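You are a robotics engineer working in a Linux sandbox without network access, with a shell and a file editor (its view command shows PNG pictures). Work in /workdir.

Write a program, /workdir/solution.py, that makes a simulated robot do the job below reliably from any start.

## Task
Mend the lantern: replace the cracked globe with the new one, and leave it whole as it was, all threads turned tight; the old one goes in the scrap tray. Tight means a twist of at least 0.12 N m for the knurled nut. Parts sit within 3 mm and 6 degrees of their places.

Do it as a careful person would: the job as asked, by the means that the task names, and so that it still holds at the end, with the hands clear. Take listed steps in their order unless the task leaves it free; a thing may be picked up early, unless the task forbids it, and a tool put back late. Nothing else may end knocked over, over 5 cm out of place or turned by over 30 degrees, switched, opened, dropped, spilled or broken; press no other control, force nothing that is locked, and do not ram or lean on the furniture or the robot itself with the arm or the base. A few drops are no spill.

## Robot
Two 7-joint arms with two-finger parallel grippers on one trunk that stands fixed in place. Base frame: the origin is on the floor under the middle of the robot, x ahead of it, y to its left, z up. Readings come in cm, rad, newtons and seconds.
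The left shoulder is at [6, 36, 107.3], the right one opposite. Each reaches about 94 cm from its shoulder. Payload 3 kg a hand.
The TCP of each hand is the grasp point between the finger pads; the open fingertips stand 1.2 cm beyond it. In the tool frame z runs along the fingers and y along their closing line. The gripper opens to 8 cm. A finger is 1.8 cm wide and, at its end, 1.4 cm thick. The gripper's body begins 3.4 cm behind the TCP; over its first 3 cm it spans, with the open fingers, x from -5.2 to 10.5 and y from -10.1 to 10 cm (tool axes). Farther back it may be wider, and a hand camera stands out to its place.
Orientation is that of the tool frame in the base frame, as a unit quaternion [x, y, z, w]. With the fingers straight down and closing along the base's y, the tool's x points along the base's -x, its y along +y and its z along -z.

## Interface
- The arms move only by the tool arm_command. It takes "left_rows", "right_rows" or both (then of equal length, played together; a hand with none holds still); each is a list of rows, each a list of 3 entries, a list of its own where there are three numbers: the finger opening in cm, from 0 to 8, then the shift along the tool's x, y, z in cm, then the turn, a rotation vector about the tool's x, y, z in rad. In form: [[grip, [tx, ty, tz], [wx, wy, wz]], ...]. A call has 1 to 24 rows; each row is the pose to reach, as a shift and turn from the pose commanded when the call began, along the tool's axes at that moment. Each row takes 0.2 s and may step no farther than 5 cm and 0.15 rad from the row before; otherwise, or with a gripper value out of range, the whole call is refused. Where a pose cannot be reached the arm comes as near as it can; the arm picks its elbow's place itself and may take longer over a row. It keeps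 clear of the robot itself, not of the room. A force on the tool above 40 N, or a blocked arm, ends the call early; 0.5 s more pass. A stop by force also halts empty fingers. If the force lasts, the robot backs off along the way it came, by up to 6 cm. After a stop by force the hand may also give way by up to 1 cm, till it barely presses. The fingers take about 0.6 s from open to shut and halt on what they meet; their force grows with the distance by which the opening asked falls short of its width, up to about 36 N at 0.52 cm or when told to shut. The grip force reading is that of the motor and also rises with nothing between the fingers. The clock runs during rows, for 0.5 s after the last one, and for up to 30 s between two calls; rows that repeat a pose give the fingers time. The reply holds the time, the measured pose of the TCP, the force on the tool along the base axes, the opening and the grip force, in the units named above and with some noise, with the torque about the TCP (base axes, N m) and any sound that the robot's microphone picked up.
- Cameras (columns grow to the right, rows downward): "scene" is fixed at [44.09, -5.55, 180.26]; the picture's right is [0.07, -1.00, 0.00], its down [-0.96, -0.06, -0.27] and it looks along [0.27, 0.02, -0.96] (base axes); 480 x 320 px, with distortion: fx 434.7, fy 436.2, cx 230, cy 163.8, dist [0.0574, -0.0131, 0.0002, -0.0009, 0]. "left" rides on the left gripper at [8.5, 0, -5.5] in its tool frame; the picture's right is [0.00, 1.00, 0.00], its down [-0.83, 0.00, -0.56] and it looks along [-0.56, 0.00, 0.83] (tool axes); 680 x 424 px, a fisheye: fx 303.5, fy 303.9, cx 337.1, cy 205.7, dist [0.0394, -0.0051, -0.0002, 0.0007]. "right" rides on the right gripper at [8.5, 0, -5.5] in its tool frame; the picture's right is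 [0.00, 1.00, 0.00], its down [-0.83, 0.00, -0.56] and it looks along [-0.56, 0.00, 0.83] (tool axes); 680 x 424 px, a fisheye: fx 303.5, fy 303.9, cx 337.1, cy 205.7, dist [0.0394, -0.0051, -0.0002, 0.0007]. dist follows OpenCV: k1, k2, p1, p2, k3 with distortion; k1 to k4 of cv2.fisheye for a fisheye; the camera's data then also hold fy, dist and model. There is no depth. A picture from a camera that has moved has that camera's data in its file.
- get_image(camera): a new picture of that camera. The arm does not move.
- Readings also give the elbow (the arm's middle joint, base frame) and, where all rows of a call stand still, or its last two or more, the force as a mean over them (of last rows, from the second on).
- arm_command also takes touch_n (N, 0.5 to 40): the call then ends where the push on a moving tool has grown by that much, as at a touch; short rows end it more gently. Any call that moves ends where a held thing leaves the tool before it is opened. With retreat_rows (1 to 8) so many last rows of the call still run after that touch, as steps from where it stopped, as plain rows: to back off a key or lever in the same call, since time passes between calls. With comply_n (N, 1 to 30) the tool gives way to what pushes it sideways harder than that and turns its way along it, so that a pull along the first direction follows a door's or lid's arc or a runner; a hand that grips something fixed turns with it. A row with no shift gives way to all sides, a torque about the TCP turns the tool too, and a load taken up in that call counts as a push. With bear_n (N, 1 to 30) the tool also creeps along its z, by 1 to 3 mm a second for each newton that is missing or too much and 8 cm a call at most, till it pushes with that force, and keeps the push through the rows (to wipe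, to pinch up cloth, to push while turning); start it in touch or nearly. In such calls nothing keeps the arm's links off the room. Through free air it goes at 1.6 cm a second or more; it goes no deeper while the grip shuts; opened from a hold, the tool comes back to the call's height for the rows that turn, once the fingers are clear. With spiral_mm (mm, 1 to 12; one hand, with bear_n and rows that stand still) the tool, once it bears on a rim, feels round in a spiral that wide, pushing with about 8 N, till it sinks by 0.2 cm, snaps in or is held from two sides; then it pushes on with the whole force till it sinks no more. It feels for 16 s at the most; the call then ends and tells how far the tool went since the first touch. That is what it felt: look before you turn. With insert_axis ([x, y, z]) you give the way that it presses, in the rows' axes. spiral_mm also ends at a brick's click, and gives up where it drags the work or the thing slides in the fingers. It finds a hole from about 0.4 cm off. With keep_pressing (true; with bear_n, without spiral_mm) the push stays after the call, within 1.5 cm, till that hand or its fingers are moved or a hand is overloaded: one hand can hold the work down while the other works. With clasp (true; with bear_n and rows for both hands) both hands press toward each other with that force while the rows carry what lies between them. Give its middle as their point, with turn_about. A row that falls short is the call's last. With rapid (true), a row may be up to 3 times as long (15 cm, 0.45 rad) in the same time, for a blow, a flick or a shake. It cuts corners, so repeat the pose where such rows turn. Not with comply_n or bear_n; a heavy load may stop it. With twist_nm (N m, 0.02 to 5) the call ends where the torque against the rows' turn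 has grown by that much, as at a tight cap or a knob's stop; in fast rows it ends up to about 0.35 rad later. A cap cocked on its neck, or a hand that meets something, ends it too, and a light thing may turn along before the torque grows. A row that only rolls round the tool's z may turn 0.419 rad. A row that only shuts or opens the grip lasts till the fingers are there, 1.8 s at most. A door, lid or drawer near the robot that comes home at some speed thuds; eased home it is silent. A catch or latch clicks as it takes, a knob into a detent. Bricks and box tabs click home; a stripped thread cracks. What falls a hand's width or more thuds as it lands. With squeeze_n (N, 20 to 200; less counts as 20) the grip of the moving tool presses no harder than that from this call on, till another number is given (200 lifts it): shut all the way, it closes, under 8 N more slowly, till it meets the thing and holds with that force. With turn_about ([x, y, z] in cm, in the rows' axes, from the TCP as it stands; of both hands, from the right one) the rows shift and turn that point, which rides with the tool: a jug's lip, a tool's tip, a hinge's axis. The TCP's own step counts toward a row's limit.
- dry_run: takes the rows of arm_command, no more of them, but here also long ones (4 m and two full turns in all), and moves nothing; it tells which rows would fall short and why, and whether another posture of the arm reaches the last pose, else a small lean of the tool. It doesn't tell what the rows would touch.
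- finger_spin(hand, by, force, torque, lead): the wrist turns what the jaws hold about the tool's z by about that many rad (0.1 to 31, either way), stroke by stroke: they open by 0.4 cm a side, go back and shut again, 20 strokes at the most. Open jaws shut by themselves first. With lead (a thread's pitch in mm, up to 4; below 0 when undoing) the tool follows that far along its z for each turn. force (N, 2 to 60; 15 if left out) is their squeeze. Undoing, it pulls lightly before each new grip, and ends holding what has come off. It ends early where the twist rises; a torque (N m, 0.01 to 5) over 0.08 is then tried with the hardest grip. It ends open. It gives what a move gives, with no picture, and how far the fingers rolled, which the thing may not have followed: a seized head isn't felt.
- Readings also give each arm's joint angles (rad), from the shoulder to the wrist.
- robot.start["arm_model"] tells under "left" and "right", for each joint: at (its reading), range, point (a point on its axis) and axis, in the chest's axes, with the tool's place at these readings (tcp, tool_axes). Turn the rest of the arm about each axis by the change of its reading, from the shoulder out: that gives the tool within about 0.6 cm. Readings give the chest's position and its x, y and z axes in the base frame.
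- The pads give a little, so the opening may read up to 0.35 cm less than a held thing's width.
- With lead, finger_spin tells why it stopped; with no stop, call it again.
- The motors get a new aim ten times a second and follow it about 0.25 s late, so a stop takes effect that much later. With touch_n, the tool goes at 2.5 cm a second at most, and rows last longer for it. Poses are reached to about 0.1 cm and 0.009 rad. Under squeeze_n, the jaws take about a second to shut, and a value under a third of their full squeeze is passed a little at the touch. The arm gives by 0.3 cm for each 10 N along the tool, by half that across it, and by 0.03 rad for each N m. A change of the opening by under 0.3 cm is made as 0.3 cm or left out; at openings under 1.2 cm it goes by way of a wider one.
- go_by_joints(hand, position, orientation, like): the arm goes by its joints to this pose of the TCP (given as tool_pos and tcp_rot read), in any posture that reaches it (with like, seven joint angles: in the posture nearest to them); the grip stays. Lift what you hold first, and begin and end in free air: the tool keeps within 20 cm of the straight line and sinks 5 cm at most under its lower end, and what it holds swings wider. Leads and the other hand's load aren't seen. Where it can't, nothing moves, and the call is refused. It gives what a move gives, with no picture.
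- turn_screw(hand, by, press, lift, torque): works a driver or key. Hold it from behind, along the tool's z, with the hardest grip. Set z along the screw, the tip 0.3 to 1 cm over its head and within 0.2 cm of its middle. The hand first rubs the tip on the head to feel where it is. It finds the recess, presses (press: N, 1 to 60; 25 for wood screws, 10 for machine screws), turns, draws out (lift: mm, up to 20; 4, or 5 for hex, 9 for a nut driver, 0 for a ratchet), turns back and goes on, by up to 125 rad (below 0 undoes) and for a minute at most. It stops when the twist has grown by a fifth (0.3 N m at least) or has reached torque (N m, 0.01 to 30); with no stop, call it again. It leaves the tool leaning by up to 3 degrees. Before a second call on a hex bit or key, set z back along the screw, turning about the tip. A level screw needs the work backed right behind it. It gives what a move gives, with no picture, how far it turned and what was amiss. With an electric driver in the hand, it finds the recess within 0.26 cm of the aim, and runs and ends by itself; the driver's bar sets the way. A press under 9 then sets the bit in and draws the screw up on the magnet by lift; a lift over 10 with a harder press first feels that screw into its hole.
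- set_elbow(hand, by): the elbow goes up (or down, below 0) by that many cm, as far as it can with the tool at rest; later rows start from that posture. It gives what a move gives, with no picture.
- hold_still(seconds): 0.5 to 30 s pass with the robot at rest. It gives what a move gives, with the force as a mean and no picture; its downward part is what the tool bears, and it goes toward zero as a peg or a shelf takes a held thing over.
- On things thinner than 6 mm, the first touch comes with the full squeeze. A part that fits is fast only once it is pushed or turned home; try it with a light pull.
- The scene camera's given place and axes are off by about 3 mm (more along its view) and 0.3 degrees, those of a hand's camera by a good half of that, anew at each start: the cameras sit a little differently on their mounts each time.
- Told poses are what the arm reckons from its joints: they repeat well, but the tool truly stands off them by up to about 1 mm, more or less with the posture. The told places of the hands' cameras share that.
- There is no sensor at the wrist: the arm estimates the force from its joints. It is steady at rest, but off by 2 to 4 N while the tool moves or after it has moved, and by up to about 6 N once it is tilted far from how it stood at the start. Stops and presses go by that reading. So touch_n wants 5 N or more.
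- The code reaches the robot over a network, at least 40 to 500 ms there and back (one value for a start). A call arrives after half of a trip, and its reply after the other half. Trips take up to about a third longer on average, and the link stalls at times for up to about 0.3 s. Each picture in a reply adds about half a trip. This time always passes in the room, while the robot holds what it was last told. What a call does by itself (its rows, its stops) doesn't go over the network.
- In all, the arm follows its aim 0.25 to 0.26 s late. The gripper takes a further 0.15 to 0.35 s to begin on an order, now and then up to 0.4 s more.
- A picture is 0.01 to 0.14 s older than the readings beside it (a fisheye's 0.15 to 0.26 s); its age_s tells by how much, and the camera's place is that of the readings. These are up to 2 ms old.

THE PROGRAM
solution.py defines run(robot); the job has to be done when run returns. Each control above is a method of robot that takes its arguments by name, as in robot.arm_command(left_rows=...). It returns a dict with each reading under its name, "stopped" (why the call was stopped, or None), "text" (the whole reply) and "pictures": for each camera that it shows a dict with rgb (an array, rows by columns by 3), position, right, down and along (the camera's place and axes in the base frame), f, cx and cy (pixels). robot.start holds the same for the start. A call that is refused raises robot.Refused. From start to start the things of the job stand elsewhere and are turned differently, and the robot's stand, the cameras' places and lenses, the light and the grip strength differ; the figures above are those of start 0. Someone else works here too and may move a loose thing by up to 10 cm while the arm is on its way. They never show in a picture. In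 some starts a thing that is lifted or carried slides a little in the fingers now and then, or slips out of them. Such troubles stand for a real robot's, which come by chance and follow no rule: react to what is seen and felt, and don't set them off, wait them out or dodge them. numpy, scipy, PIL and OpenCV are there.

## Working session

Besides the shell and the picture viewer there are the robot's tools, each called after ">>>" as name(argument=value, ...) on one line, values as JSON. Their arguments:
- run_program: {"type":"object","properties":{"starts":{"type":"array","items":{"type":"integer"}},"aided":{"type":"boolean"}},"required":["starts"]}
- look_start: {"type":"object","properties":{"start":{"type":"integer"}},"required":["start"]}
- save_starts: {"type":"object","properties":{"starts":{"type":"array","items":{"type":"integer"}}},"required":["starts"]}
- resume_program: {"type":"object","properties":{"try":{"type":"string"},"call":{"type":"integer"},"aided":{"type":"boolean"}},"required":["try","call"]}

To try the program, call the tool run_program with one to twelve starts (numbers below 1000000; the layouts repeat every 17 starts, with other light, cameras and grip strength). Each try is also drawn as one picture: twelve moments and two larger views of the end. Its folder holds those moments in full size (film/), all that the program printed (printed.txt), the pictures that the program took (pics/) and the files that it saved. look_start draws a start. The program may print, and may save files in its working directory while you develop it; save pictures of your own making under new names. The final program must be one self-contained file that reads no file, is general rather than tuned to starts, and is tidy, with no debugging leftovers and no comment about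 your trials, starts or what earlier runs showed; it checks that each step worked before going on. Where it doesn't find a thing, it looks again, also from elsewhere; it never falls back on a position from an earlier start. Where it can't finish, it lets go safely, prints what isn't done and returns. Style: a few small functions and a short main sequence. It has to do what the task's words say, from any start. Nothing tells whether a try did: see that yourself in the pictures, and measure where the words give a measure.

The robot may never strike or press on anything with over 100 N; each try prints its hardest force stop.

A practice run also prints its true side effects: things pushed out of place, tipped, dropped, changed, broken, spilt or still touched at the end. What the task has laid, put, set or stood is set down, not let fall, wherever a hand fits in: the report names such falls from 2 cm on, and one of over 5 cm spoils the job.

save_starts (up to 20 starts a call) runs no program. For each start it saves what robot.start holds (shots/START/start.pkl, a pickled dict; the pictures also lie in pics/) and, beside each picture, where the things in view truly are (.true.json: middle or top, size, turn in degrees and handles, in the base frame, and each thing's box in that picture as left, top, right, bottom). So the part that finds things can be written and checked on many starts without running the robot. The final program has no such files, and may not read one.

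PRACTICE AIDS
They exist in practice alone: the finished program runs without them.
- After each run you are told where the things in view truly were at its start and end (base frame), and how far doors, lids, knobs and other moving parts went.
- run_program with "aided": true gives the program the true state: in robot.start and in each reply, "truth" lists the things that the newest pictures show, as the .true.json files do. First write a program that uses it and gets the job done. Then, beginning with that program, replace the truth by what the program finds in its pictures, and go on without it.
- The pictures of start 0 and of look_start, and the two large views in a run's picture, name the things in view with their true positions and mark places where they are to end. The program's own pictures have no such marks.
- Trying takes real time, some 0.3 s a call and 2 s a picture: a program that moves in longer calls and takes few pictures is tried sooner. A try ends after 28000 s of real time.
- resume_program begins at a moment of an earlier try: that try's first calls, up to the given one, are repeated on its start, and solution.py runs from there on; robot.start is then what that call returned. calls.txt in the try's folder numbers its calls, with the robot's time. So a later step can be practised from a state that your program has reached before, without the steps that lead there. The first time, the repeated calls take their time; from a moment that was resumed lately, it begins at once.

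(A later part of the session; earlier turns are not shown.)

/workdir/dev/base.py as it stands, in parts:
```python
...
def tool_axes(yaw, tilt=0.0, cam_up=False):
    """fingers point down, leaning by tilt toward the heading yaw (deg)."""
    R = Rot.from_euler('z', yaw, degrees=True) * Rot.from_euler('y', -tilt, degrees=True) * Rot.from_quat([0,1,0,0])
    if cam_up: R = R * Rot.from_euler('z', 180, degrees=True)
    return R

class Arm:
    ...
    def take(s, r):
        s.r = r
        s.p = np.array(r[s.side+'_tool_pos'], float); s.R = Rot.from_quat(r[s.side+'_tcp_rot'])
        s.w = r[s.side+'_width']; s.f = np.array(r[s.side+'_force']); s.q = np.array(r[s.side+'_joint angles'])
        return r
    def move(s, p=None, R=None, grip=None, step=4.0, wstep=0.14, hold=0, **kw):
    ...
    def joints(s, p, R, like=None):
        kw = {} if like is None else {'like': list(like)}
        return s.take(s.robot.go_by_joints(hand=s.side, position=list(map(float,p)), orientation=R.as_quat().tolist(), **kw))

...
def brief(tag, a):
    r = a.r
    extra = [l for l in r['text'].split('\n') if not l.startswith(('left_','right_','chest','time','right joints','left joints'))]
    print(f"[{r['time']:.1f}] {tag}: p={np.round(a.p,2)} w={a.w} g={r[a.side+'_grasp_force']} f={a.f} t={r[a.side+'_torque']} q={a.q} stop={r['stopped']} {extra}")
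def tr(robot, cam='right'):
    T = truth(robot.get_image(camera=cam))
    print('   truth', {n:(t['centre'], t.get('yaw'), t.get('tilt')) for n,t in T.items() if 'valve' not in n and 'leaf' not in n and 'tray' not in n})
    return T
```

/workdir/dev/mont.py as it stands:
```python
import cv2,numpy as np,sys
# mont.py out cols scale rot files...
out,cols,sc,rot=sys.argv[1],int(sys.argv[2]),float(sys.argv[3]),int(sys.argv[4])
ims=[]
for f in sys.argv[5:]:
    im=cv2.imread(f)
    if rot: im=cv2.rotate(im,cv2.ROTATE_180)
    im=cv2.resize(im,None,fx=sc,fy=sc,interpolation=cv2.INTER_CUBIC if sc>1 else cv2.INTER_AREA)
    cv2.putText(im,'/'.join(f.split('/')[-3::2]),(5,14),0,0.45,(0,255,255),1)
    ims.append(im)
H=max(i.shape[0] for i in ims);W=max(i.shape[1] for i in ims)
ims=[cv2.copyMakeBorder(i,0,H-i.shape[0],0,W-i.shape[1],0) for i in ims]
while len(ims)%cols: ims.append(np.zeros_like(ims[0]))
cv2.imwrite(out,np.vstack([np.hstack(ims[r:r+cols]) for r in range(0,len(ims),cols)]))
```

View /tmp/m.png

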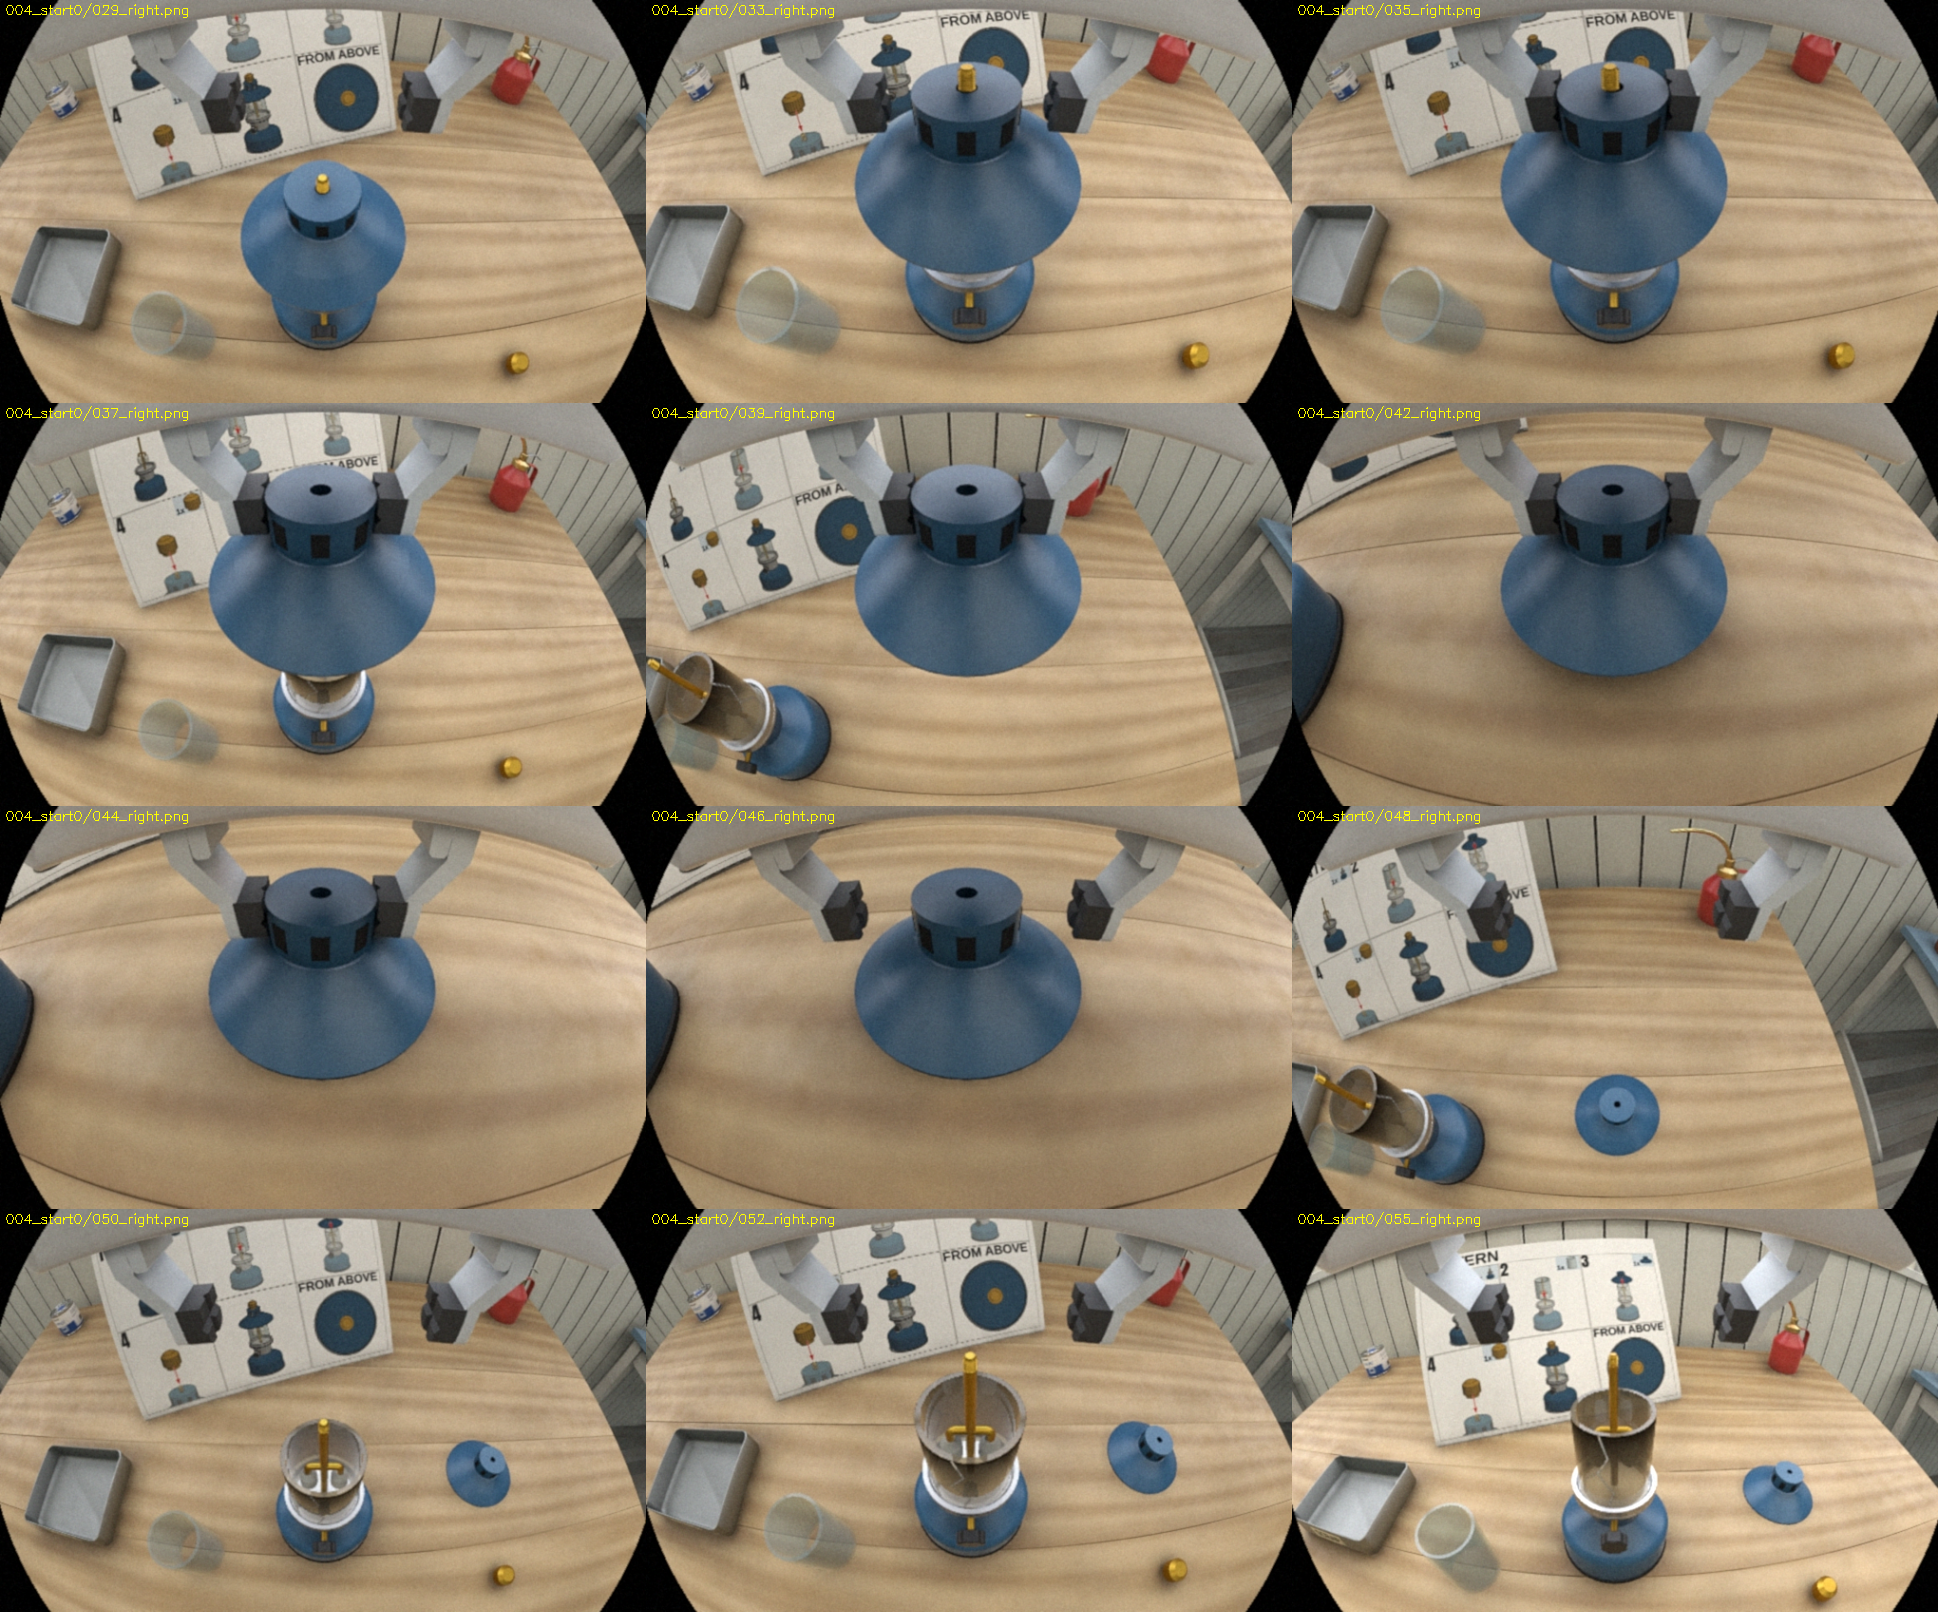

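View /tmp/m2.png

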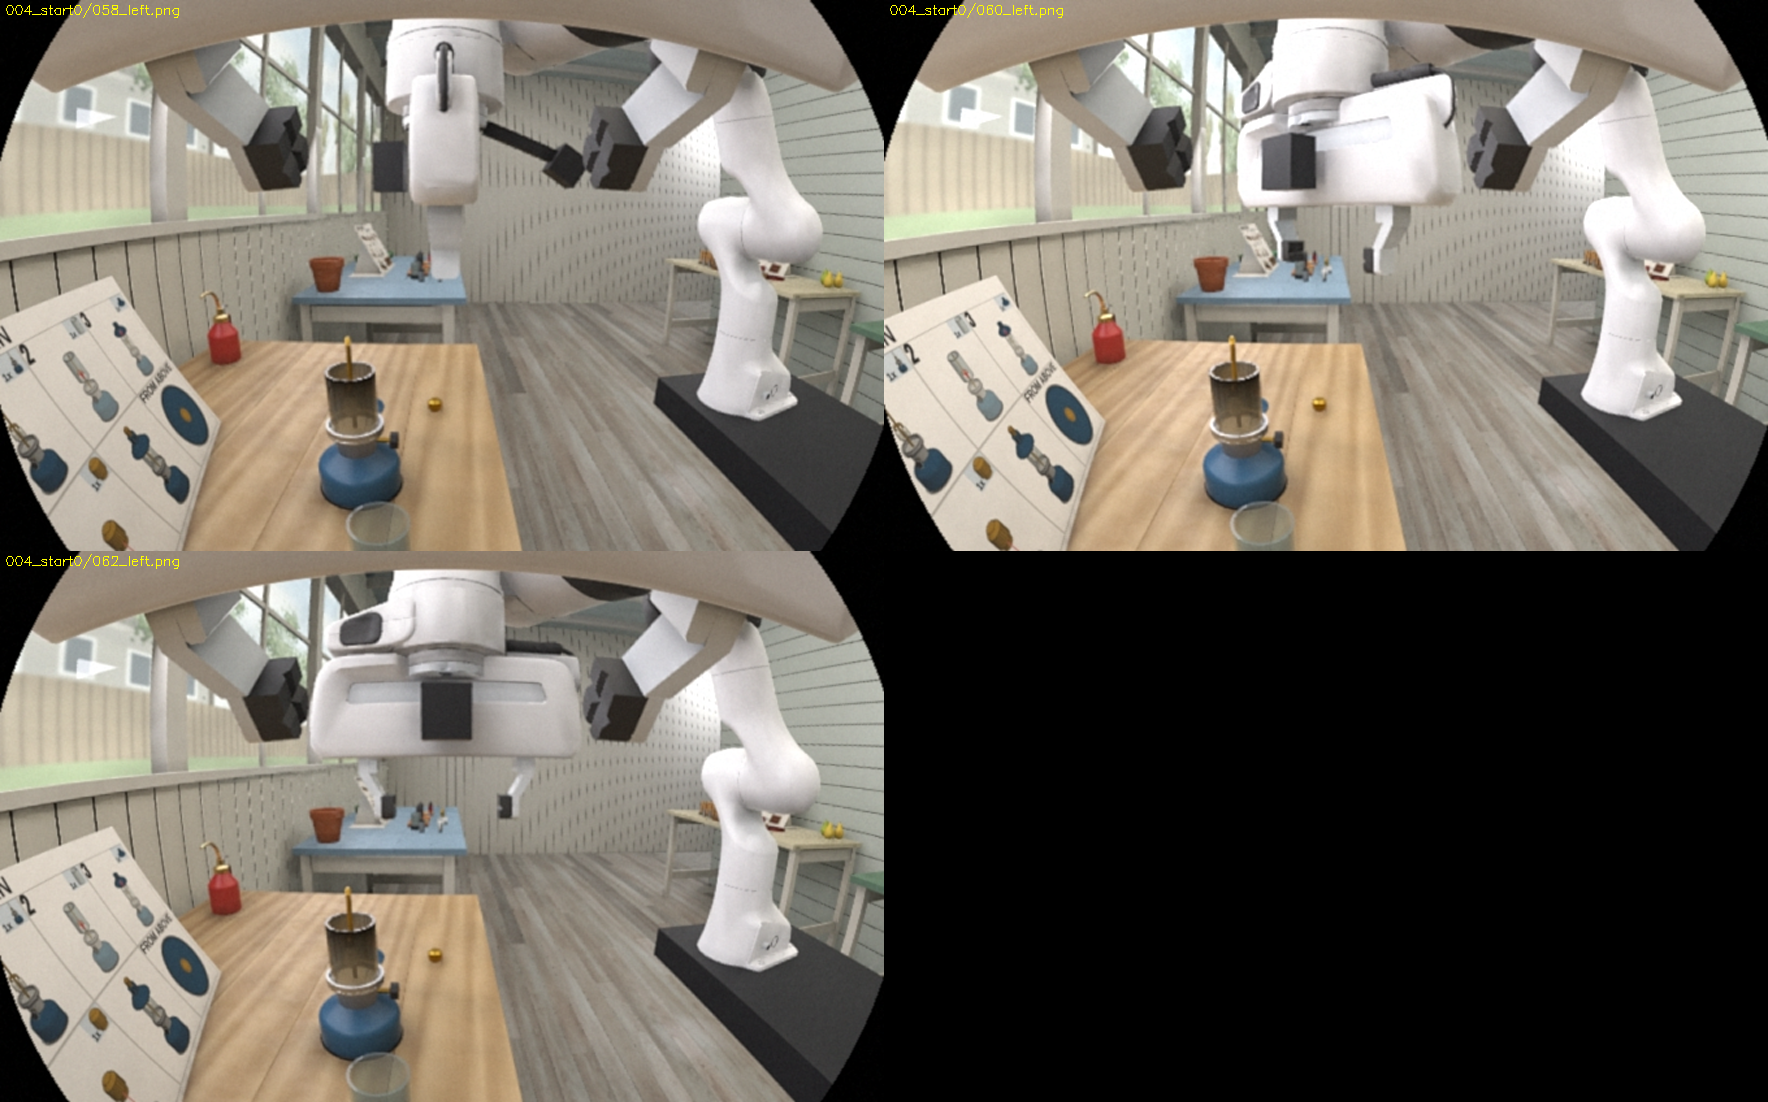

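```bash
cd /workdir; cat > dev/cam.py <<'E'
import numpy as np, cv2, json
def load(f):
    d = json.load(open(f.replace('.png','.json')))
    for k in ('position','right','down','along','dist'): d[k] = np.array(d[k], float)
    d['rgb'] = cv2.imread(f)[:,:,::-1].copy()
    return d
def axes(c):
    M = np.array([c['right'], c['down'], c['along']], float)
    u,_,vt = np.linalg.svd(M); return u@vt
def project(c, P):
    P = np.asarray(P, float)
    v = (P - c['position']) @ axes(c).T
    k = c['dist']
    if c['model'] == 'fisheye':
        r = np.hypot(v[...,0], v[...,1]) + 1e-12
        t = np.arctan2(r, v[...,2]); t2 = t*t
        s = t*(1+t2*(k[0]+t2*(k[1]+t2*(k[2]+t2*k[3]))))/r
        x, y = v[...,0]*s, v[...,1]*s
    else:
        a, b = v[...,0]/v[...,2], v[...,1]/v[...,2]; r2 = a*a+b*b
        g = 1+r2*(k[0]+r2*(k[1]+r2*k[4]))
        x = a*g+2*k[2]*a*b+k[3]*(r2+2*a*a); y = b*g+k[2]*(r2+2*b*b)+2*k[3]*a*b
    return np.stack([c['f']*x+c['cx'], c['fy']*y+c['cy']], -1)
def rays(c, uv):
    uv = np.asarray(uv, float)
    x = (uv[...,0]-c['cx'])/c['f']; y = (uv[...,1]-c['cy'])/c['fy']; k = c['dist']
    rd = np.hypot(x,y)+1e-12; t = rd.copy()
    if c['model']=='fisheye':
        for _ in range(12):
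            t2=t*t; t = rd/(1+t2*(k[0]+t2*(k[1]+t2*(k[2]+t2*k[3]))))
        v = np.stack([np.sin(t)*x/rd, np.sin(t)*y/rd, np.cos(t)],-1)
    else:
        for _ in range(12):
            t2=t*t; t = rd/(1+t2*(k[0]+t2*k[1]))
        v = np.stack([t*x/rd, t*y/rd, np.ones_like(t)],-1); v/=np.linalg.norm(v,axis=-1,keepdims=True)
    return v @ axes(c)
def sample(c, P, img=None, interp=cv2.INTER_LINEAR):
    uv = project(c,P).astype(np.float32)
    return cv2.remap(c['rgb'] if img is None else img, uv[...,0], uv[...,1], interp)
def plane_view(c, o, ex, ey, xr, yr, res=0.02, grid=1.0):
    xs = np.arange(xr[0], xr[1], res); ys = np.arange(yr[1], yr[0], -res)
    P = np.array(o,float)+xs[None,:,None]*np.array(ex,float)+ys[:,None,None]*np.array(ey,float)
    im = sample(c,P,interp=cv2.INTER_CUBIC)[:,:,::-1].copy()
    if grid:
        ov = im.copy()
        for g in np.arange(np.ceil(xr[0]/grid)*grid, xr[1], grid):
            u=int(round((g-xr[0])/res)); cv2.line(ov,(u,0),(u,im.shape[0]),(0,255,0),1); cv2.putText(im,'%g'%g,(u+2,12),0,0.4,(0,0,255),1); cv2.putText(ov,'%g'%g,(u+2,12),0,0.4,(0,0,255),1)
        for g in np.arange(np.ceil(yr[0]/grid)*grid, yr[1], grid):
            v=int(round((yr[1]-g)/res)); cv2.line(ov,(0,v),(im.shape[1],v),(0,255,0),1); cv2.putText(im,'%g'%g,(2,v-2),0,0.4,(0,0,255),1); cv2.putText(ov,'%g'%g,(2,v-2),0,0.4,(0,0,255),1)
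        im = cv2.addWeighted(im,0.7,ov,0.3,0)
    return im
E
cat > /tmp/a.py <<'E'
import sys; sys.path.insert(0,'dev')
from cam import *
c=load('runs/004_start0/pics/058_left.png'); print(c['position'])
a=plane_view(c,[62,-8,105],[-1,0,0],[0,0,1],(-8,12),(-3,17),0.022)
c=load('runs/002_start0/pics/008_right.png'); print(c['position'])
b=plane_view(c,[73,-19,0],[0,-1,0],[0,0,1],(-8,8),(77,97),0.022)
cv2.imwrite('/tmp/m.png',np.hstack([a[:900],b[:900]]))
E
python3 /tmp/a.py
```

```text
[ 62.09  21.88 107.97]
[ 55.05 -19.05  92.08]
```

View /tmp/m.png

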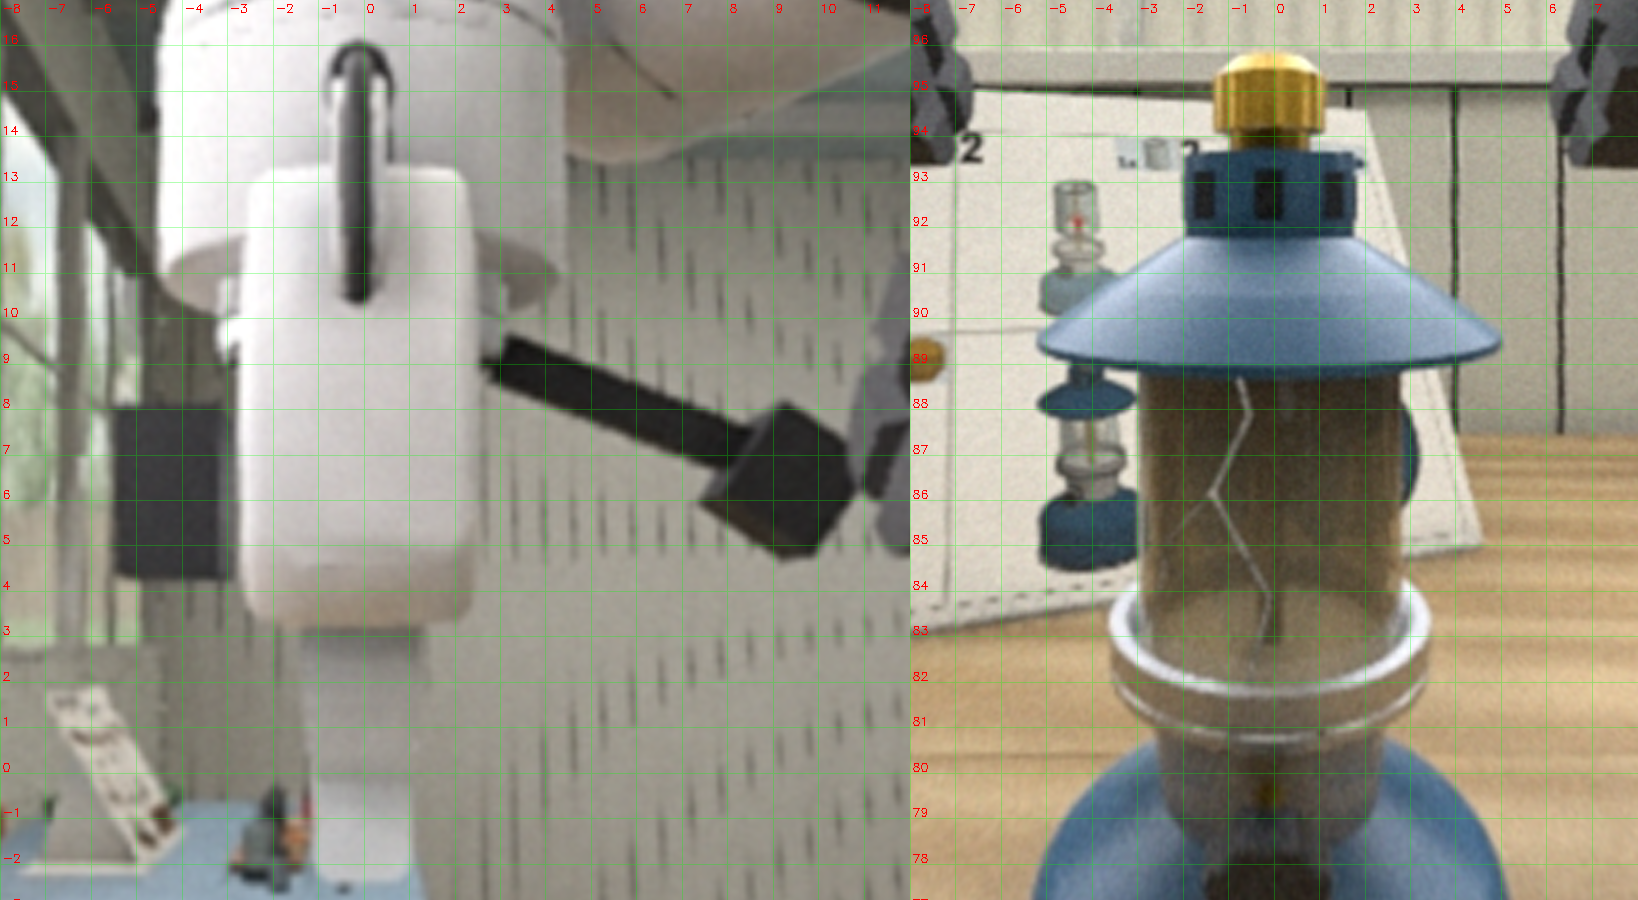

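```bash
cd /workdir; cat > dev/e4.py <<'E'
def lean(yaw, tilt=50): return tool_axes(yaw, tilt)
def run(robot):
    L = np.array([73,-19,0.])
    a = Arm(robot, 'right'); a.grip = 8
    R = lean(70); z = R.apply([0,0,1])
    C = L + [0,0,90.4-1.3] - 0.3*z
    d = a.R.inv().apply(C-a.p); w = (a.R.inv()*R).as_rotvec()
    print(robot.dry_run(right_rows=[[8, d.tolist(), w.tolist()]]))
    d = a.R.inv().apply(np.array([95,20,80])-a.p)
    print(robot.dry_run(right_rows=[[8, d.tolist(), w.tolist()]]))
    h = np.array([z[0],z[1],0])/np.hypot(z[0],z[1])
    a.move(C-8*h+[0,0,12], R); brief('pre', a); tr(robot)
    a.move(C-8*h, R); brief('pre', a); tr(robot)
    a.move(C-4*h, R); brief('pre', a); tr(robot)
    a.move(C, R, step=0.5, touch_n=5); brief('at', a); a.move(C,R); brief('at', a); tr(robot)
    a.move(grip=0); brief('shut', a); tr(robot)
    a.move(C+[0,0,1.5], R, step=0.5); brief('lift', a); tr(robot)
    a.move(C+[0,0,14], R, step=1); brief('lift', a); tr(robot)
    # radial heading at the table
    M = np.array([63, 5, 0.])
    for yaw in (50, 35):
        a.move(C+[0,0,14], lean(yaw)); brief('yaw', a)
    a.move(M+[0,0,103], lean(35)); brief('over', a); tr(robot)
    for zz in (98, 93, 88, 84, 81.5):
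        a.move(M+[0,0,zz], lean(35)); brief('down', a)
    tr(robot); tr(robot,'scene')
    a.move(M+[0,0,79.5], lean(35), step=0.3, touch_n=5); brief('touch', a); tr(robot)
    a.move(grip=8); brief('open', a); tr(robot)
    a.move(M+[0,0,100], lean(35)); brief('up', a); tr(robot)
E
cat dev/base.py dev/e4.py > solution.py; cat runs/004_start0/calls.txt | tail -18
```

```text
36 237.1 s get_image
37 238.9 s arm_command
38 239.2 s get_image
39 241.5 s arm_command
40 241.8 s get_image
41 243.9 s arm_command
42 244.2 s get_image
43 245.6 s arm_command
44 245.9 s get_image
45 247.6 s arm_command
46 247.9 s get_image
47 249.7 s arm_command
48 253.2 s arm_command
49 253.5 s get_image
50 255.7 s arm_command
51 256.0 s get_image
52 258.2 s arm_command
53 258.4 s get_image
```

>>> resume_program(try="004_start0", call=41, aided=true)

```text
start 0: the program ran to its end; ended at 282 s after 34 calls; force stops 0; side effects: none; picture: runs/005_start0/film.png
truly, at the start (base frame, cm): new globe middle [68.1, -4.5, 77.7], turned -153.0 degrees; lantern hood middle [73.0, -19.0, 91.6], turned -90.0 degrees; knurled nut middle [73.0, -19.0, 94.7], turned -90.0 degrees; cracked globe middle [73.0, -19.0, 86.6], turned -90.0 degrees; scrap tray top [73.0, 17.0, 74.4], turned -90.0 degrees; scrap tray middle [73.0, 17.0, 75.7], turned -90.0 degrees; gas lantern valve knob middle [68.4, -19.0, 81.2], turned to 0.0 degrees (shut 0.0, open 180.0)
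truly, at the end (base frame, cm): new globe middle [68.1, -4.5, 77.7], turned -153.0 degrees; lantern hood middle [78.0, -40.1, 76.0], turned -90.0 degrees; knurled nut middle [64.0, -40.0, 75.0], turned 83.0 degrees; cracked globe middle [63.2, 5.2, 77.7], turned -125.0 degrees; scrap tray top [73.0, 17.0, 74.4], turned -90.0 degrees; scrap tray middle [73.0, 17.0, 75.7], turned -90.0 degrees; gas lantern valve knob middle [68.4, -19.0, 81.2], turned to 0.0 degrees (shut 0.0, open 180.0); gas lantern middle [73.0, -19.0, 84.2], turned -90.0 degrees; gas lantern leaflet middle [102.3, -7.6, 87.3], turned -71.0 degrees
truly, parts that move: gas lantern valve knob turns from 0 (shut) to 180 (open) degrees: 0 at the start, 0 to 0 on the way, 0 at the end
e []
[272.8] down: p=[63.    4.93 88.01] w=5.75 g=35.9 f=[ 2.3  0.8 -0.6] t=[0.0, 0.07, 0.19] q=[ 0.175  0.803  0.649  1.991  0.614 -0.571 -0.866] stop=None []
[273.9] down: p=[63.03  5.02 83.97] w=5.75 g=35.5 f=[ 2.   0.8 -1. ] t=[-0.02, 0.1, 0.23] q=[ 0.295  0.848  0.469  1.981  0.422 -0.578 -0.625] stop=None []
[275.0] down: p=[62.98  5.01 81.51] w=5.75 g=35.7 f=[ 2.4  1.5 -1.8] t=[0.13, 0.0, 0.34] q=[ 0.438  0.866  0.272  1.972  0.257 -0.572 -0.374] stop=None []
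   truth {'new globe': ([68.1, -4.5, 77.7], -153.0, 0), 'lantern hood': ([78.0, -40.1, 76.0], -90.0, 0), 'knurled nut': ([64.0, -40.0, 75.0], 83.0, 0), 'cracked globe': ([63.2, 5.2, 78.9], -125.0, 0), 'gas lantern': ([73.0, -19.0, 84.2], -90.0, 0)}
   truth {'new globe': ([68.1, -4.5, 77.7], -153.0, 0), 'lantern hood': ([78.0, -40.1, 76.0], -90.0, 0), 'knurled nut': ([64.0, -40.0, 75.0], 83.0, 0), 'cracked globe': ([63.2, 5.2, 78.9], -125.0, 0), 'gas lantern': ([73.0, -19.0, 84.2], -90.0, 0)}
[277.8] touch: p=[63.01  5.06 80.41] w=5.75 g=35.7 f=[ 1.5  1.3 -0.7] t=[0.14, -0.01, 0.31] q=[ 0.597  0.873  0.051  1.967  0.077 -0.567 -0.084] stop=stopped in row 6 (right hand): the force on the tool changed by as much as was asked; the commanded pose now lies on the row's line, as far along as the tool got ["stopped in row 6 (right hand): the force on the tool changed by as much as was asked; the commanded pose now lies on the row's line, as far along as the tool got"]
   truth {'new globe': ([68.1, -4.5, 77.7], -153.0, 0), 'lantern hood': ([78.0, -40.1, 76.0], -90.0, 0), 'knurled nut': ([64.0, -40.0, 75.0], 83.0, 0), 'cracked globe': ([63.2, 5.2, 77.8], -125.0, 0), 'gas lantern': ([73.0, -19.0, 84.2], -90.0, 0)}
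[279.7] open: p=[63.01  5.04 80.41] w=7.94 g=0.1 f=[ 1.7  1.  -0.5] t=[0.12, 0.01, 0.3] q=[ 0.597  0.873  0.051  1.967  0.075 -0.569 -0.084] stop=None []
   truth {'new globe': ([68.1, -4.5, 77.7], -153.0, 0), 'lantern hood': ([78.0, -40.1, 76.0], -90.0, 0), 'knurled nut': ([64.0, -40.0, 75.0], 83.0, 0), 'cracked globe': ([63.2, 5.2, 77.7], -125.0, 0), 'gas lantern': ([73.0, -19.0, 84.2], -90.0, 0)}
[281.9] up: p=[62.97  4.91 99.98] w=7.94 g=0.0 f=[ 2.5  0.6 -0.9] t=[0.16, 0.02, 0.3] q=[ 0.616  0.398  0.031  2.131  0.119 -0.264 -0.098] stop=None []
   truth {'new globe': ([68.1, -4.5, 77.7], -153.0, 0), 'lantern hood': ([78.0, -40.1, 76.0], -90.0, 0), 'knurled nut': ([64.0, -40.0, 75.0], 83.0, 0), 'cracked globe': ([63.2, 5.2, 77.7], -125.0, 0), 'gas lantern': ([73.0, -19.0, 84.2], -90.0, 0)}
```

```bash
cd /workdir; cut -c1-260 runs/005_start0/printed.txt | grep -v '   truth' | head -60;  P=runs/005_start0/pics; F=$(ls $P/*_right.png $P/*_scene.png| tail -12); python3 dev/mont.py /tmp/m.png 3 0.95 1 $F
```

```text
{'stopped': None, 'text': 'every row is in reach', 'every row is in reach': '', 'truth': [{'name': 'new globe', 'centre': [68.1, -4.5, 77.7], 'size': [5.8, 5.8, 7.5], 'yaw': -153.0, 'tilt': 0, 'foot_top_z': [74.0, 81.5]}, {'name': 'lantern hood', 'centre': [78
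{'stopped': None, 'text': 'right hand would fall short: row 1 (row 1: the arm is stretched; short by 21.2 cm and 0.628 rad; no clear posture reaches the last pose from here)', 'right hand would fall short': 'row 1 (row 1: the arm is stretched; short by 21.2 cm
[247.7] pre: p=[ 70.2  -26.76 101.35] w=7.99 g=0.0 f=[ 0.9  1.5 -0.4] t=[0.16, 0.09, 0.14] q=[-0.654  0.365  0.709  1.988  0.908  0.763 -1.885] stop=None []
[249.8] pre: p=[ 70.19 -26.63  89.22] w=7.99 g=0.0 f=[1.2 1.5 1.2] t=[0.19, 0.22, 0.18] q=[-0.6    0.616  0.677  1.979  0.923  0.59  -2.063] stop=None []
[251.2] pre: p=[ 71.44 -23.04  89.29] w=7.99 g=0.1 f=[ 0.6  1.1 -0.2] t=[0.18, 0.13, 0.18] q=[-0.534  0.653  0.688  1.937  0.929  0.532 -2.025] stop=None []
[254.2] at: p=[ 72.99 -19.15  89.28] w=7.99 g=0.0 f=[ 1.9  1.1 -0.5] t=[0.15, 0.18, 0.16] q=[-0.45   0.7    0.679  1.869  0.899  0.497 -1.965] stop=None []
[255.2] at: p=[ 72.89 -19.26  89.29] w=7.99 g=0.2 f=[ 1.3  0.5 -1.3] t=[0.25, 0.16, 0.14] q=[-0.449  0.693  0.681  1.878  0.902  0.485 -1.963] stop=None []
[257.6] shut: p=[ 72.93 -19.23  89.29] w=5.75 g=35.3 f=[ 1.2  0.4 -1. ] t=[0.25, 0.17, 0.13] q=[-0.447  0.695  0.679  1.874  0.901  0.485 -1.962] stop=None []
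[259.6] lift: p=[ 72.86 -19.22  90.84] w=5.75 g=36.0 f=[ 1.7  2.6 -1.8] t=[0.06, 0.16, 0.2] q=[-0.459  0.665  0.684  1.881  0.899  0.515 -1.944] stop=None []
[263.5] lift: p=[ 72.98 -19.24 103.27] w=5.75 g=36.4 f=[ 0.4  0.8 -3.6] t=[0.49, 0.06, 0.16] q=[-0.487  0.428  0.689  1.873  0.85   0.686 -1.723] stop=None []
[265.3] yaw: p=[ 72.95 -19.16 103.25] w=5.75 g=36.1 f=[ 1.   1.4 -1.5] t=[0.23, 0.02, 0.12] q=[-0.442  0.36   0.73   1.993  1.066  0.323 -1.648] stop=None []
[266.5] yaw: p=[ 72.93 -19.31 103.29] w=5.75 g=35.8 f=[ 2.4 -0.3 -1.8] t=[0.21, 0.02, 0.33] q=[-0.37   0.356  0.733  2.018  1.164  0.07  -1.525] stop=None []
[268.7] over: p=[ 63.18   5.03 103.16] w=5.75 g=36.0 f=[ 2.2  0.5 -1.7] t=[0.08, 0.05, 0.24] q=[ 0.756  0.365  0.016  1.988  1.07  -0.152 -0.963] stop=None []
[270.4] down: p=[63.03  5.14 97.96] w=5.75 g=36.1 f=[ 1.1  1.2 -0.3] t=[0.08, 0.13, 0.22] q=[ 0.298  0.517  0.534  1.998  0.935 -0.354 -0.997] stop=None []
[271.6] down: p=[62.96  5.06 92.98] w=5.75 g=35.8 f=[ 1.7 -0.2 -0.9] t=[0.18, 0.08, 0.47] q=[ 0.206  0.658  0.627  2.011  0.754 -0.471 -0.913] stop=None []
[272.8] down: p=[63.    4.93 88.01] w=5.75 g=35.9 f=[ 2.3  0.8 -0.6] t=[0.0, 0.07, 0.19] q=[ 0.175  0.803  0.649  1.991  0.614 -0.571 -0.866] stop=None []
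[273.9] down: p=[63.03  5.02 83.97] w=5.75 g=35.5 f=[ 2.   0.8 -1. ] t=[-0.02, 0.1, 0.23] q=[ 0.295  0.848  0.469  1.981  0.422 -0.578 -0.625] stop=None []
[275.0] down: p=[62.98  5.01 81.51] w=5.75 g=35.7 f=[ 2.4  1.5 -1.8] t=[0.13, 0.0, 0.34] q=[ 0.438  0.866  0.272  1.972  0.257 -0.572 -0.374] stop=None []
[277.8] touch: p=[63.01  5.06 80.41] w=5.75 g=35.7 f=[ 1.5  1.3 -0.7] t=[0.14, -0.01, 0.31] q=[ 0.597  0.873  0.051  1.967  0.077 -0.567 -0.084] stop=stopped in row 6 (right hand): the force on the tool changed by as much as was asked; the commanded pose now l
[279.7] open: p=[63.01  5.04 80.41] w=7.94 g=0.1 f=[ 1.7  1.  -0.5] t=[0.12, 0.01, 0.3] q=[ 0.597  0.873  0.051  1.967  0.075 -0.569 -0.084] stop=None []
[281.9] up: p=[62.97  4.91 99.98] w=7.94 g=0.0 f=[ 2.5  0.6 -0.9] t=[0.16, 0.02, 0.3] q=[ 0.616  0.398  0.031  2.131  0.119 -0.264 -0.098] stop=None []
```

View /tmp/m.png

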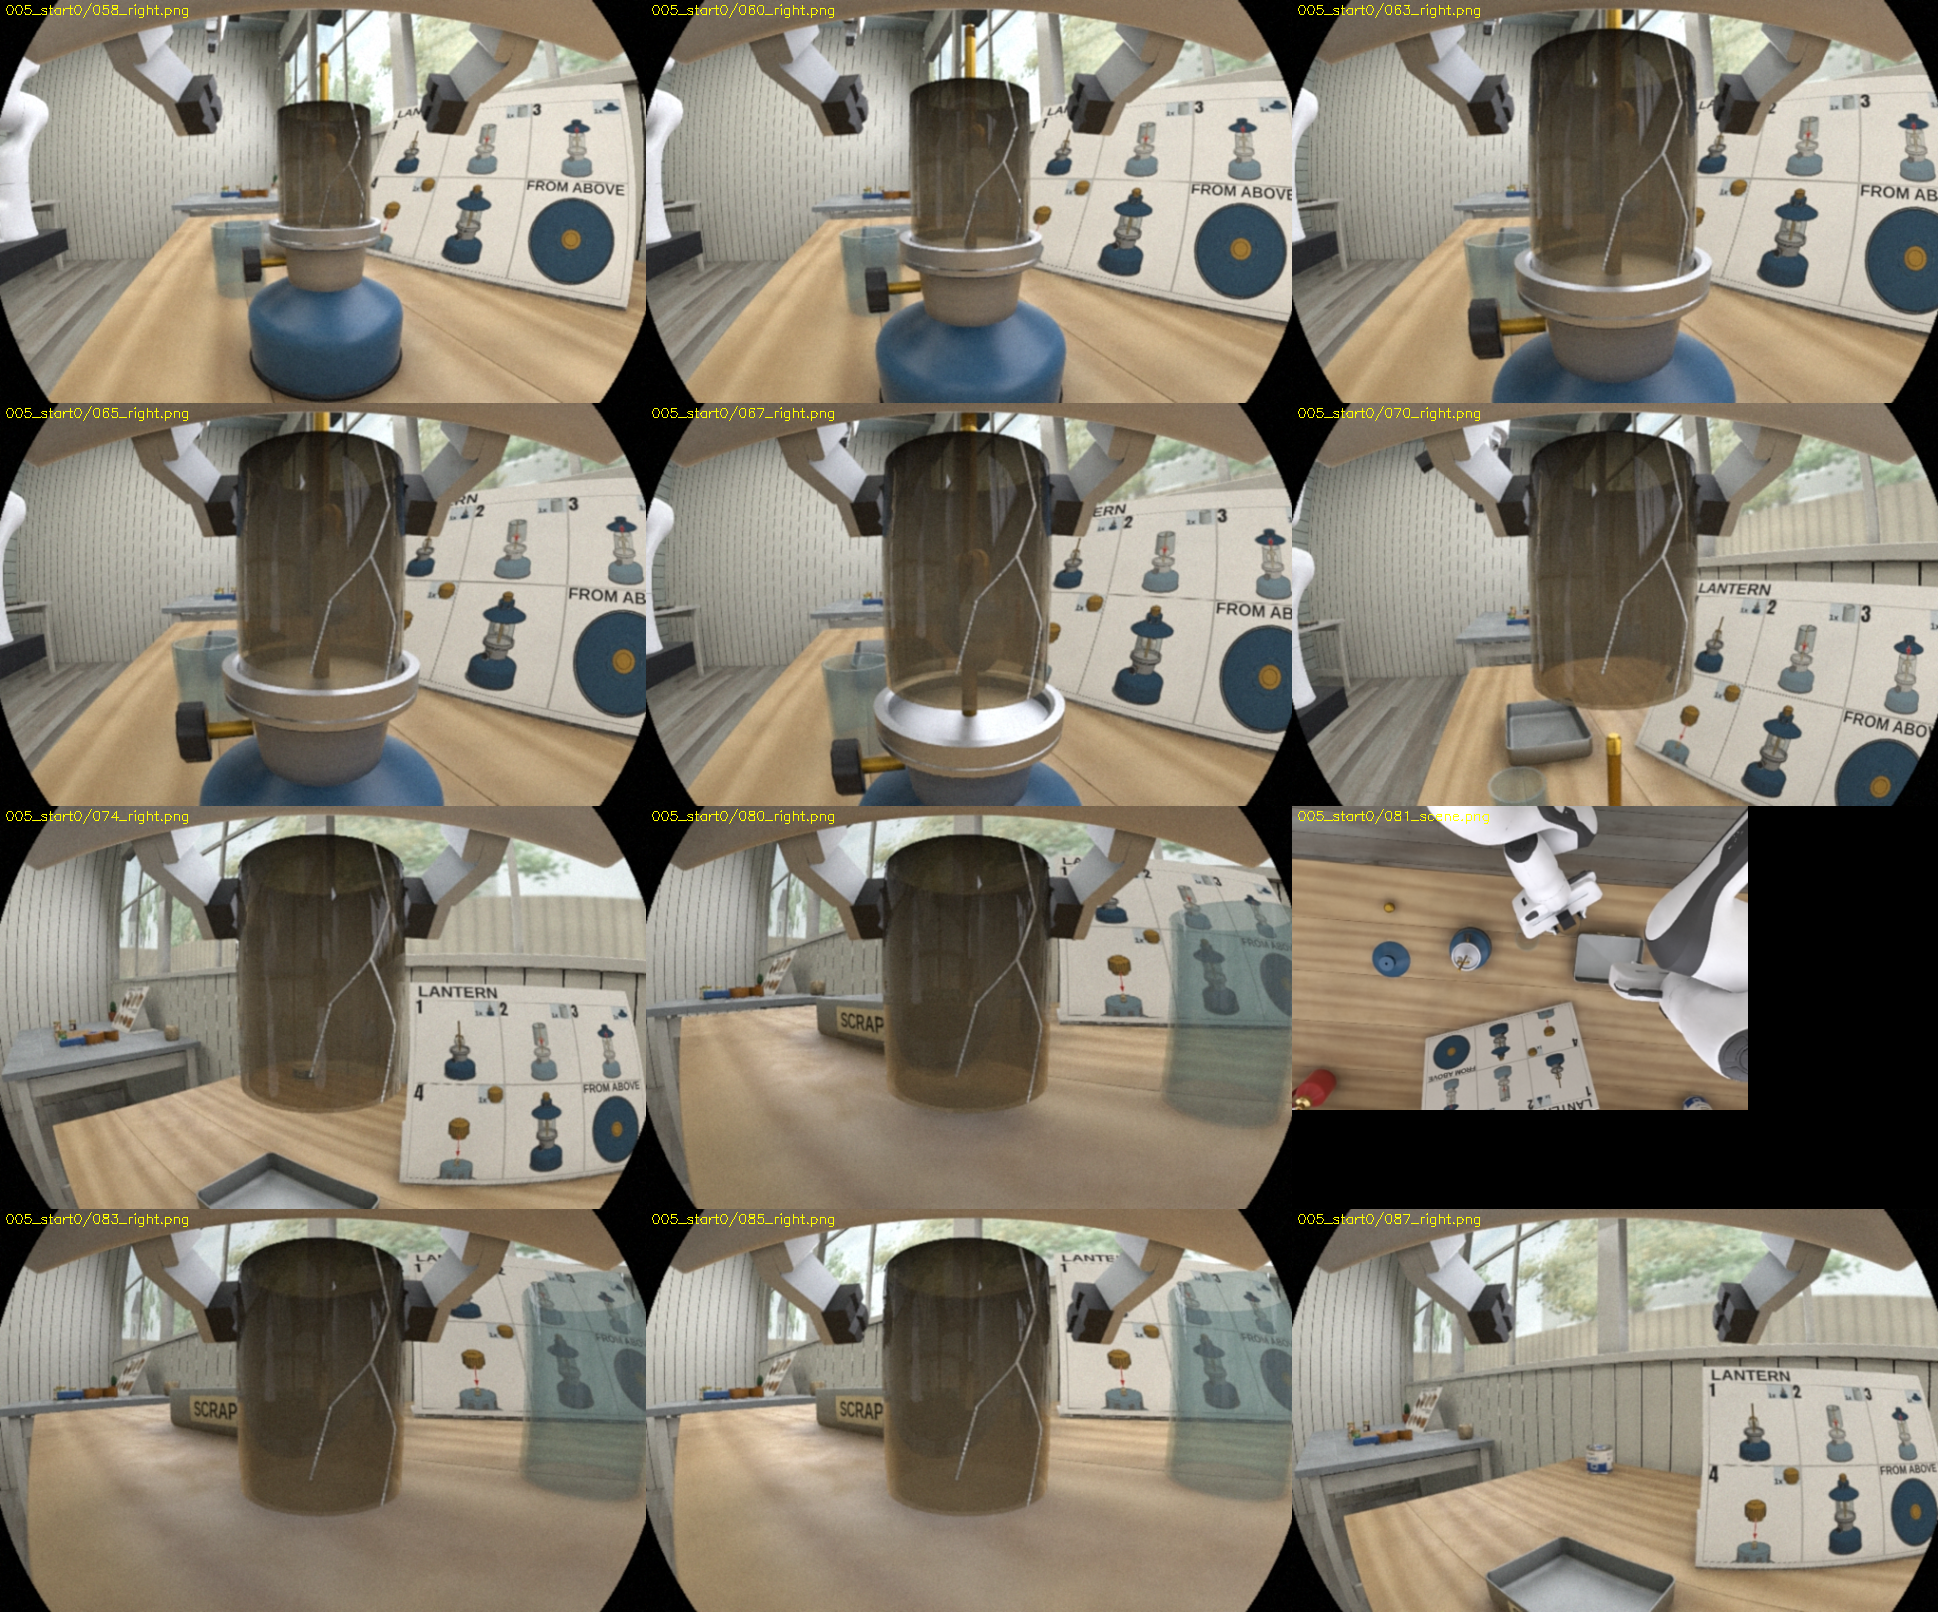

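```bash
cd /workdir; cat >> dev/base.py <<'E'
def settle(a, p, R):
    for _ in range(3):
        a.move(p, R)
        if np.linalg.norm(a.p-p) < 0.05: break
E
cat > dev/e5.py <<'E'
def run(robot):
    L = np.array([73,-19,0.]); U=np.array([0,0,1.])
    a = Arm(robot, 'right'); b = Arm(robot, 'left')
    a.move([58,-25,108], tool_axes(20,45)); brief('away', a)
    M = np.array([63.2,5.2,0]); R=tool_axes(-30)
    b.move(M+92*U, R); brief('L over', b); tr(robot,'left')
    b.move(M+80*U, R, step=2); b.move(grip=0); brief('L shut', b); tr(robot,'left')
    b.move(M+88*U, R, step=2); b.move([73,17,88], R); tr(robot,'left')
    b.move([73,17,82], R); b.move([73,17,79], R, step=0.3, touch_n=5); brief('L touch', b); tr(robot,'left')
    b.move(grip=8); b.move([73,17,100], R); b.move([55,35,112], R); tr(robot,'left')
    G = np.array([68.1,-4.5,0]); R = tool_axes(10,45); z = R.apply([0,0,1])
    C = G + (81.5-1.2)*U - 0.3*z
    a.move(C+22*U, R); brief('over new', a); tr(robot)
    a.move(C+6*U, R); brief('over new', a); tr(robot)
    settle(a, C, R); brief('at new', a); tr(robot)
    a.move(grip=0); brief('shut', a); tr(robot)
    a.move(C+23*U, R); brief('up', a); tr(robot)
    R = tool_axes(70,45); z = R.apply([0,0,1])
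    C = L + (90.4-1.2)*U - 0.3*z
    settle(a, C+14*U, R); brief('over rod', a); tr(robot)
    a.move(C+2*U, R, step=2); settle(a, C+1.5*U, R); brief('over seat', a); tr(robot)
    a.move(a.p-2.5*U, step=0.3, touch_n=5); brief('seat', a); tr(robot)
    a.move(grip=8); tr(robot)
    a.move(a.p+12*U); brief('up', a); tr(robot)
    R0 = tool_axes(0)
    H = np.array([78.03,-40.07,0])
    a.move(H+102*U, R0); a.move(H+85*U, R0); brief('over hood', a); tr(robot)
    settle(a, H+77.75*U, R0); a.move(grip=0); brief('hood', a); tr(robot)
    a.move(H+100.5*U, R0); a.move(L+100.5*U, R0); tr(robot)
    a.move(L+95*U, R0, step=1.5); settle(a, L+95*U, R0); brief('over', a); tr(robot)
    a.move(a.p-2.5*U, step=0.3, touch_n=5); brief('hood seat', a); tr(robot)
    a.move(grip=6); a.move(L+100.5*U, R0); tr(robot)
    N = np.array([64,-40,0])
    a.move(N+100.5*U, R0, grip=5); a.move(N+82*U, R0); tr(robot)
    settle(a, N+75.6*U, R0); a.move(grip=0); brief('nut', a); tr(robot)
    a.move(N+99*U, R0); a.move(L+99*U, R0); tr(robot)
    settle(a, L+96.8*U, R0); brief('over', a); tr(robot)
    a.move(a.p-1.5*U, step=0.2, touch_n=5); brief('nut seat', a); tr(robot)
    for k in range(5):
        a.take(robot.finger_spin(hand='right', by=31, lead=1.0, force=15, torque=0.2)); brief('spin', a)
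        tr(robot)
        if a.r['stopped']: break
    a.grip = 5
    a.move(a.p+8*U); tr(robot)
E
cat dev/base.py dev/e5.py > solution.py; tail -3 runs/005_start0/calls.txt
```

```text
73 280.0 s get_image
74 281.9 s arm_command
75 282.2 s get_image
```

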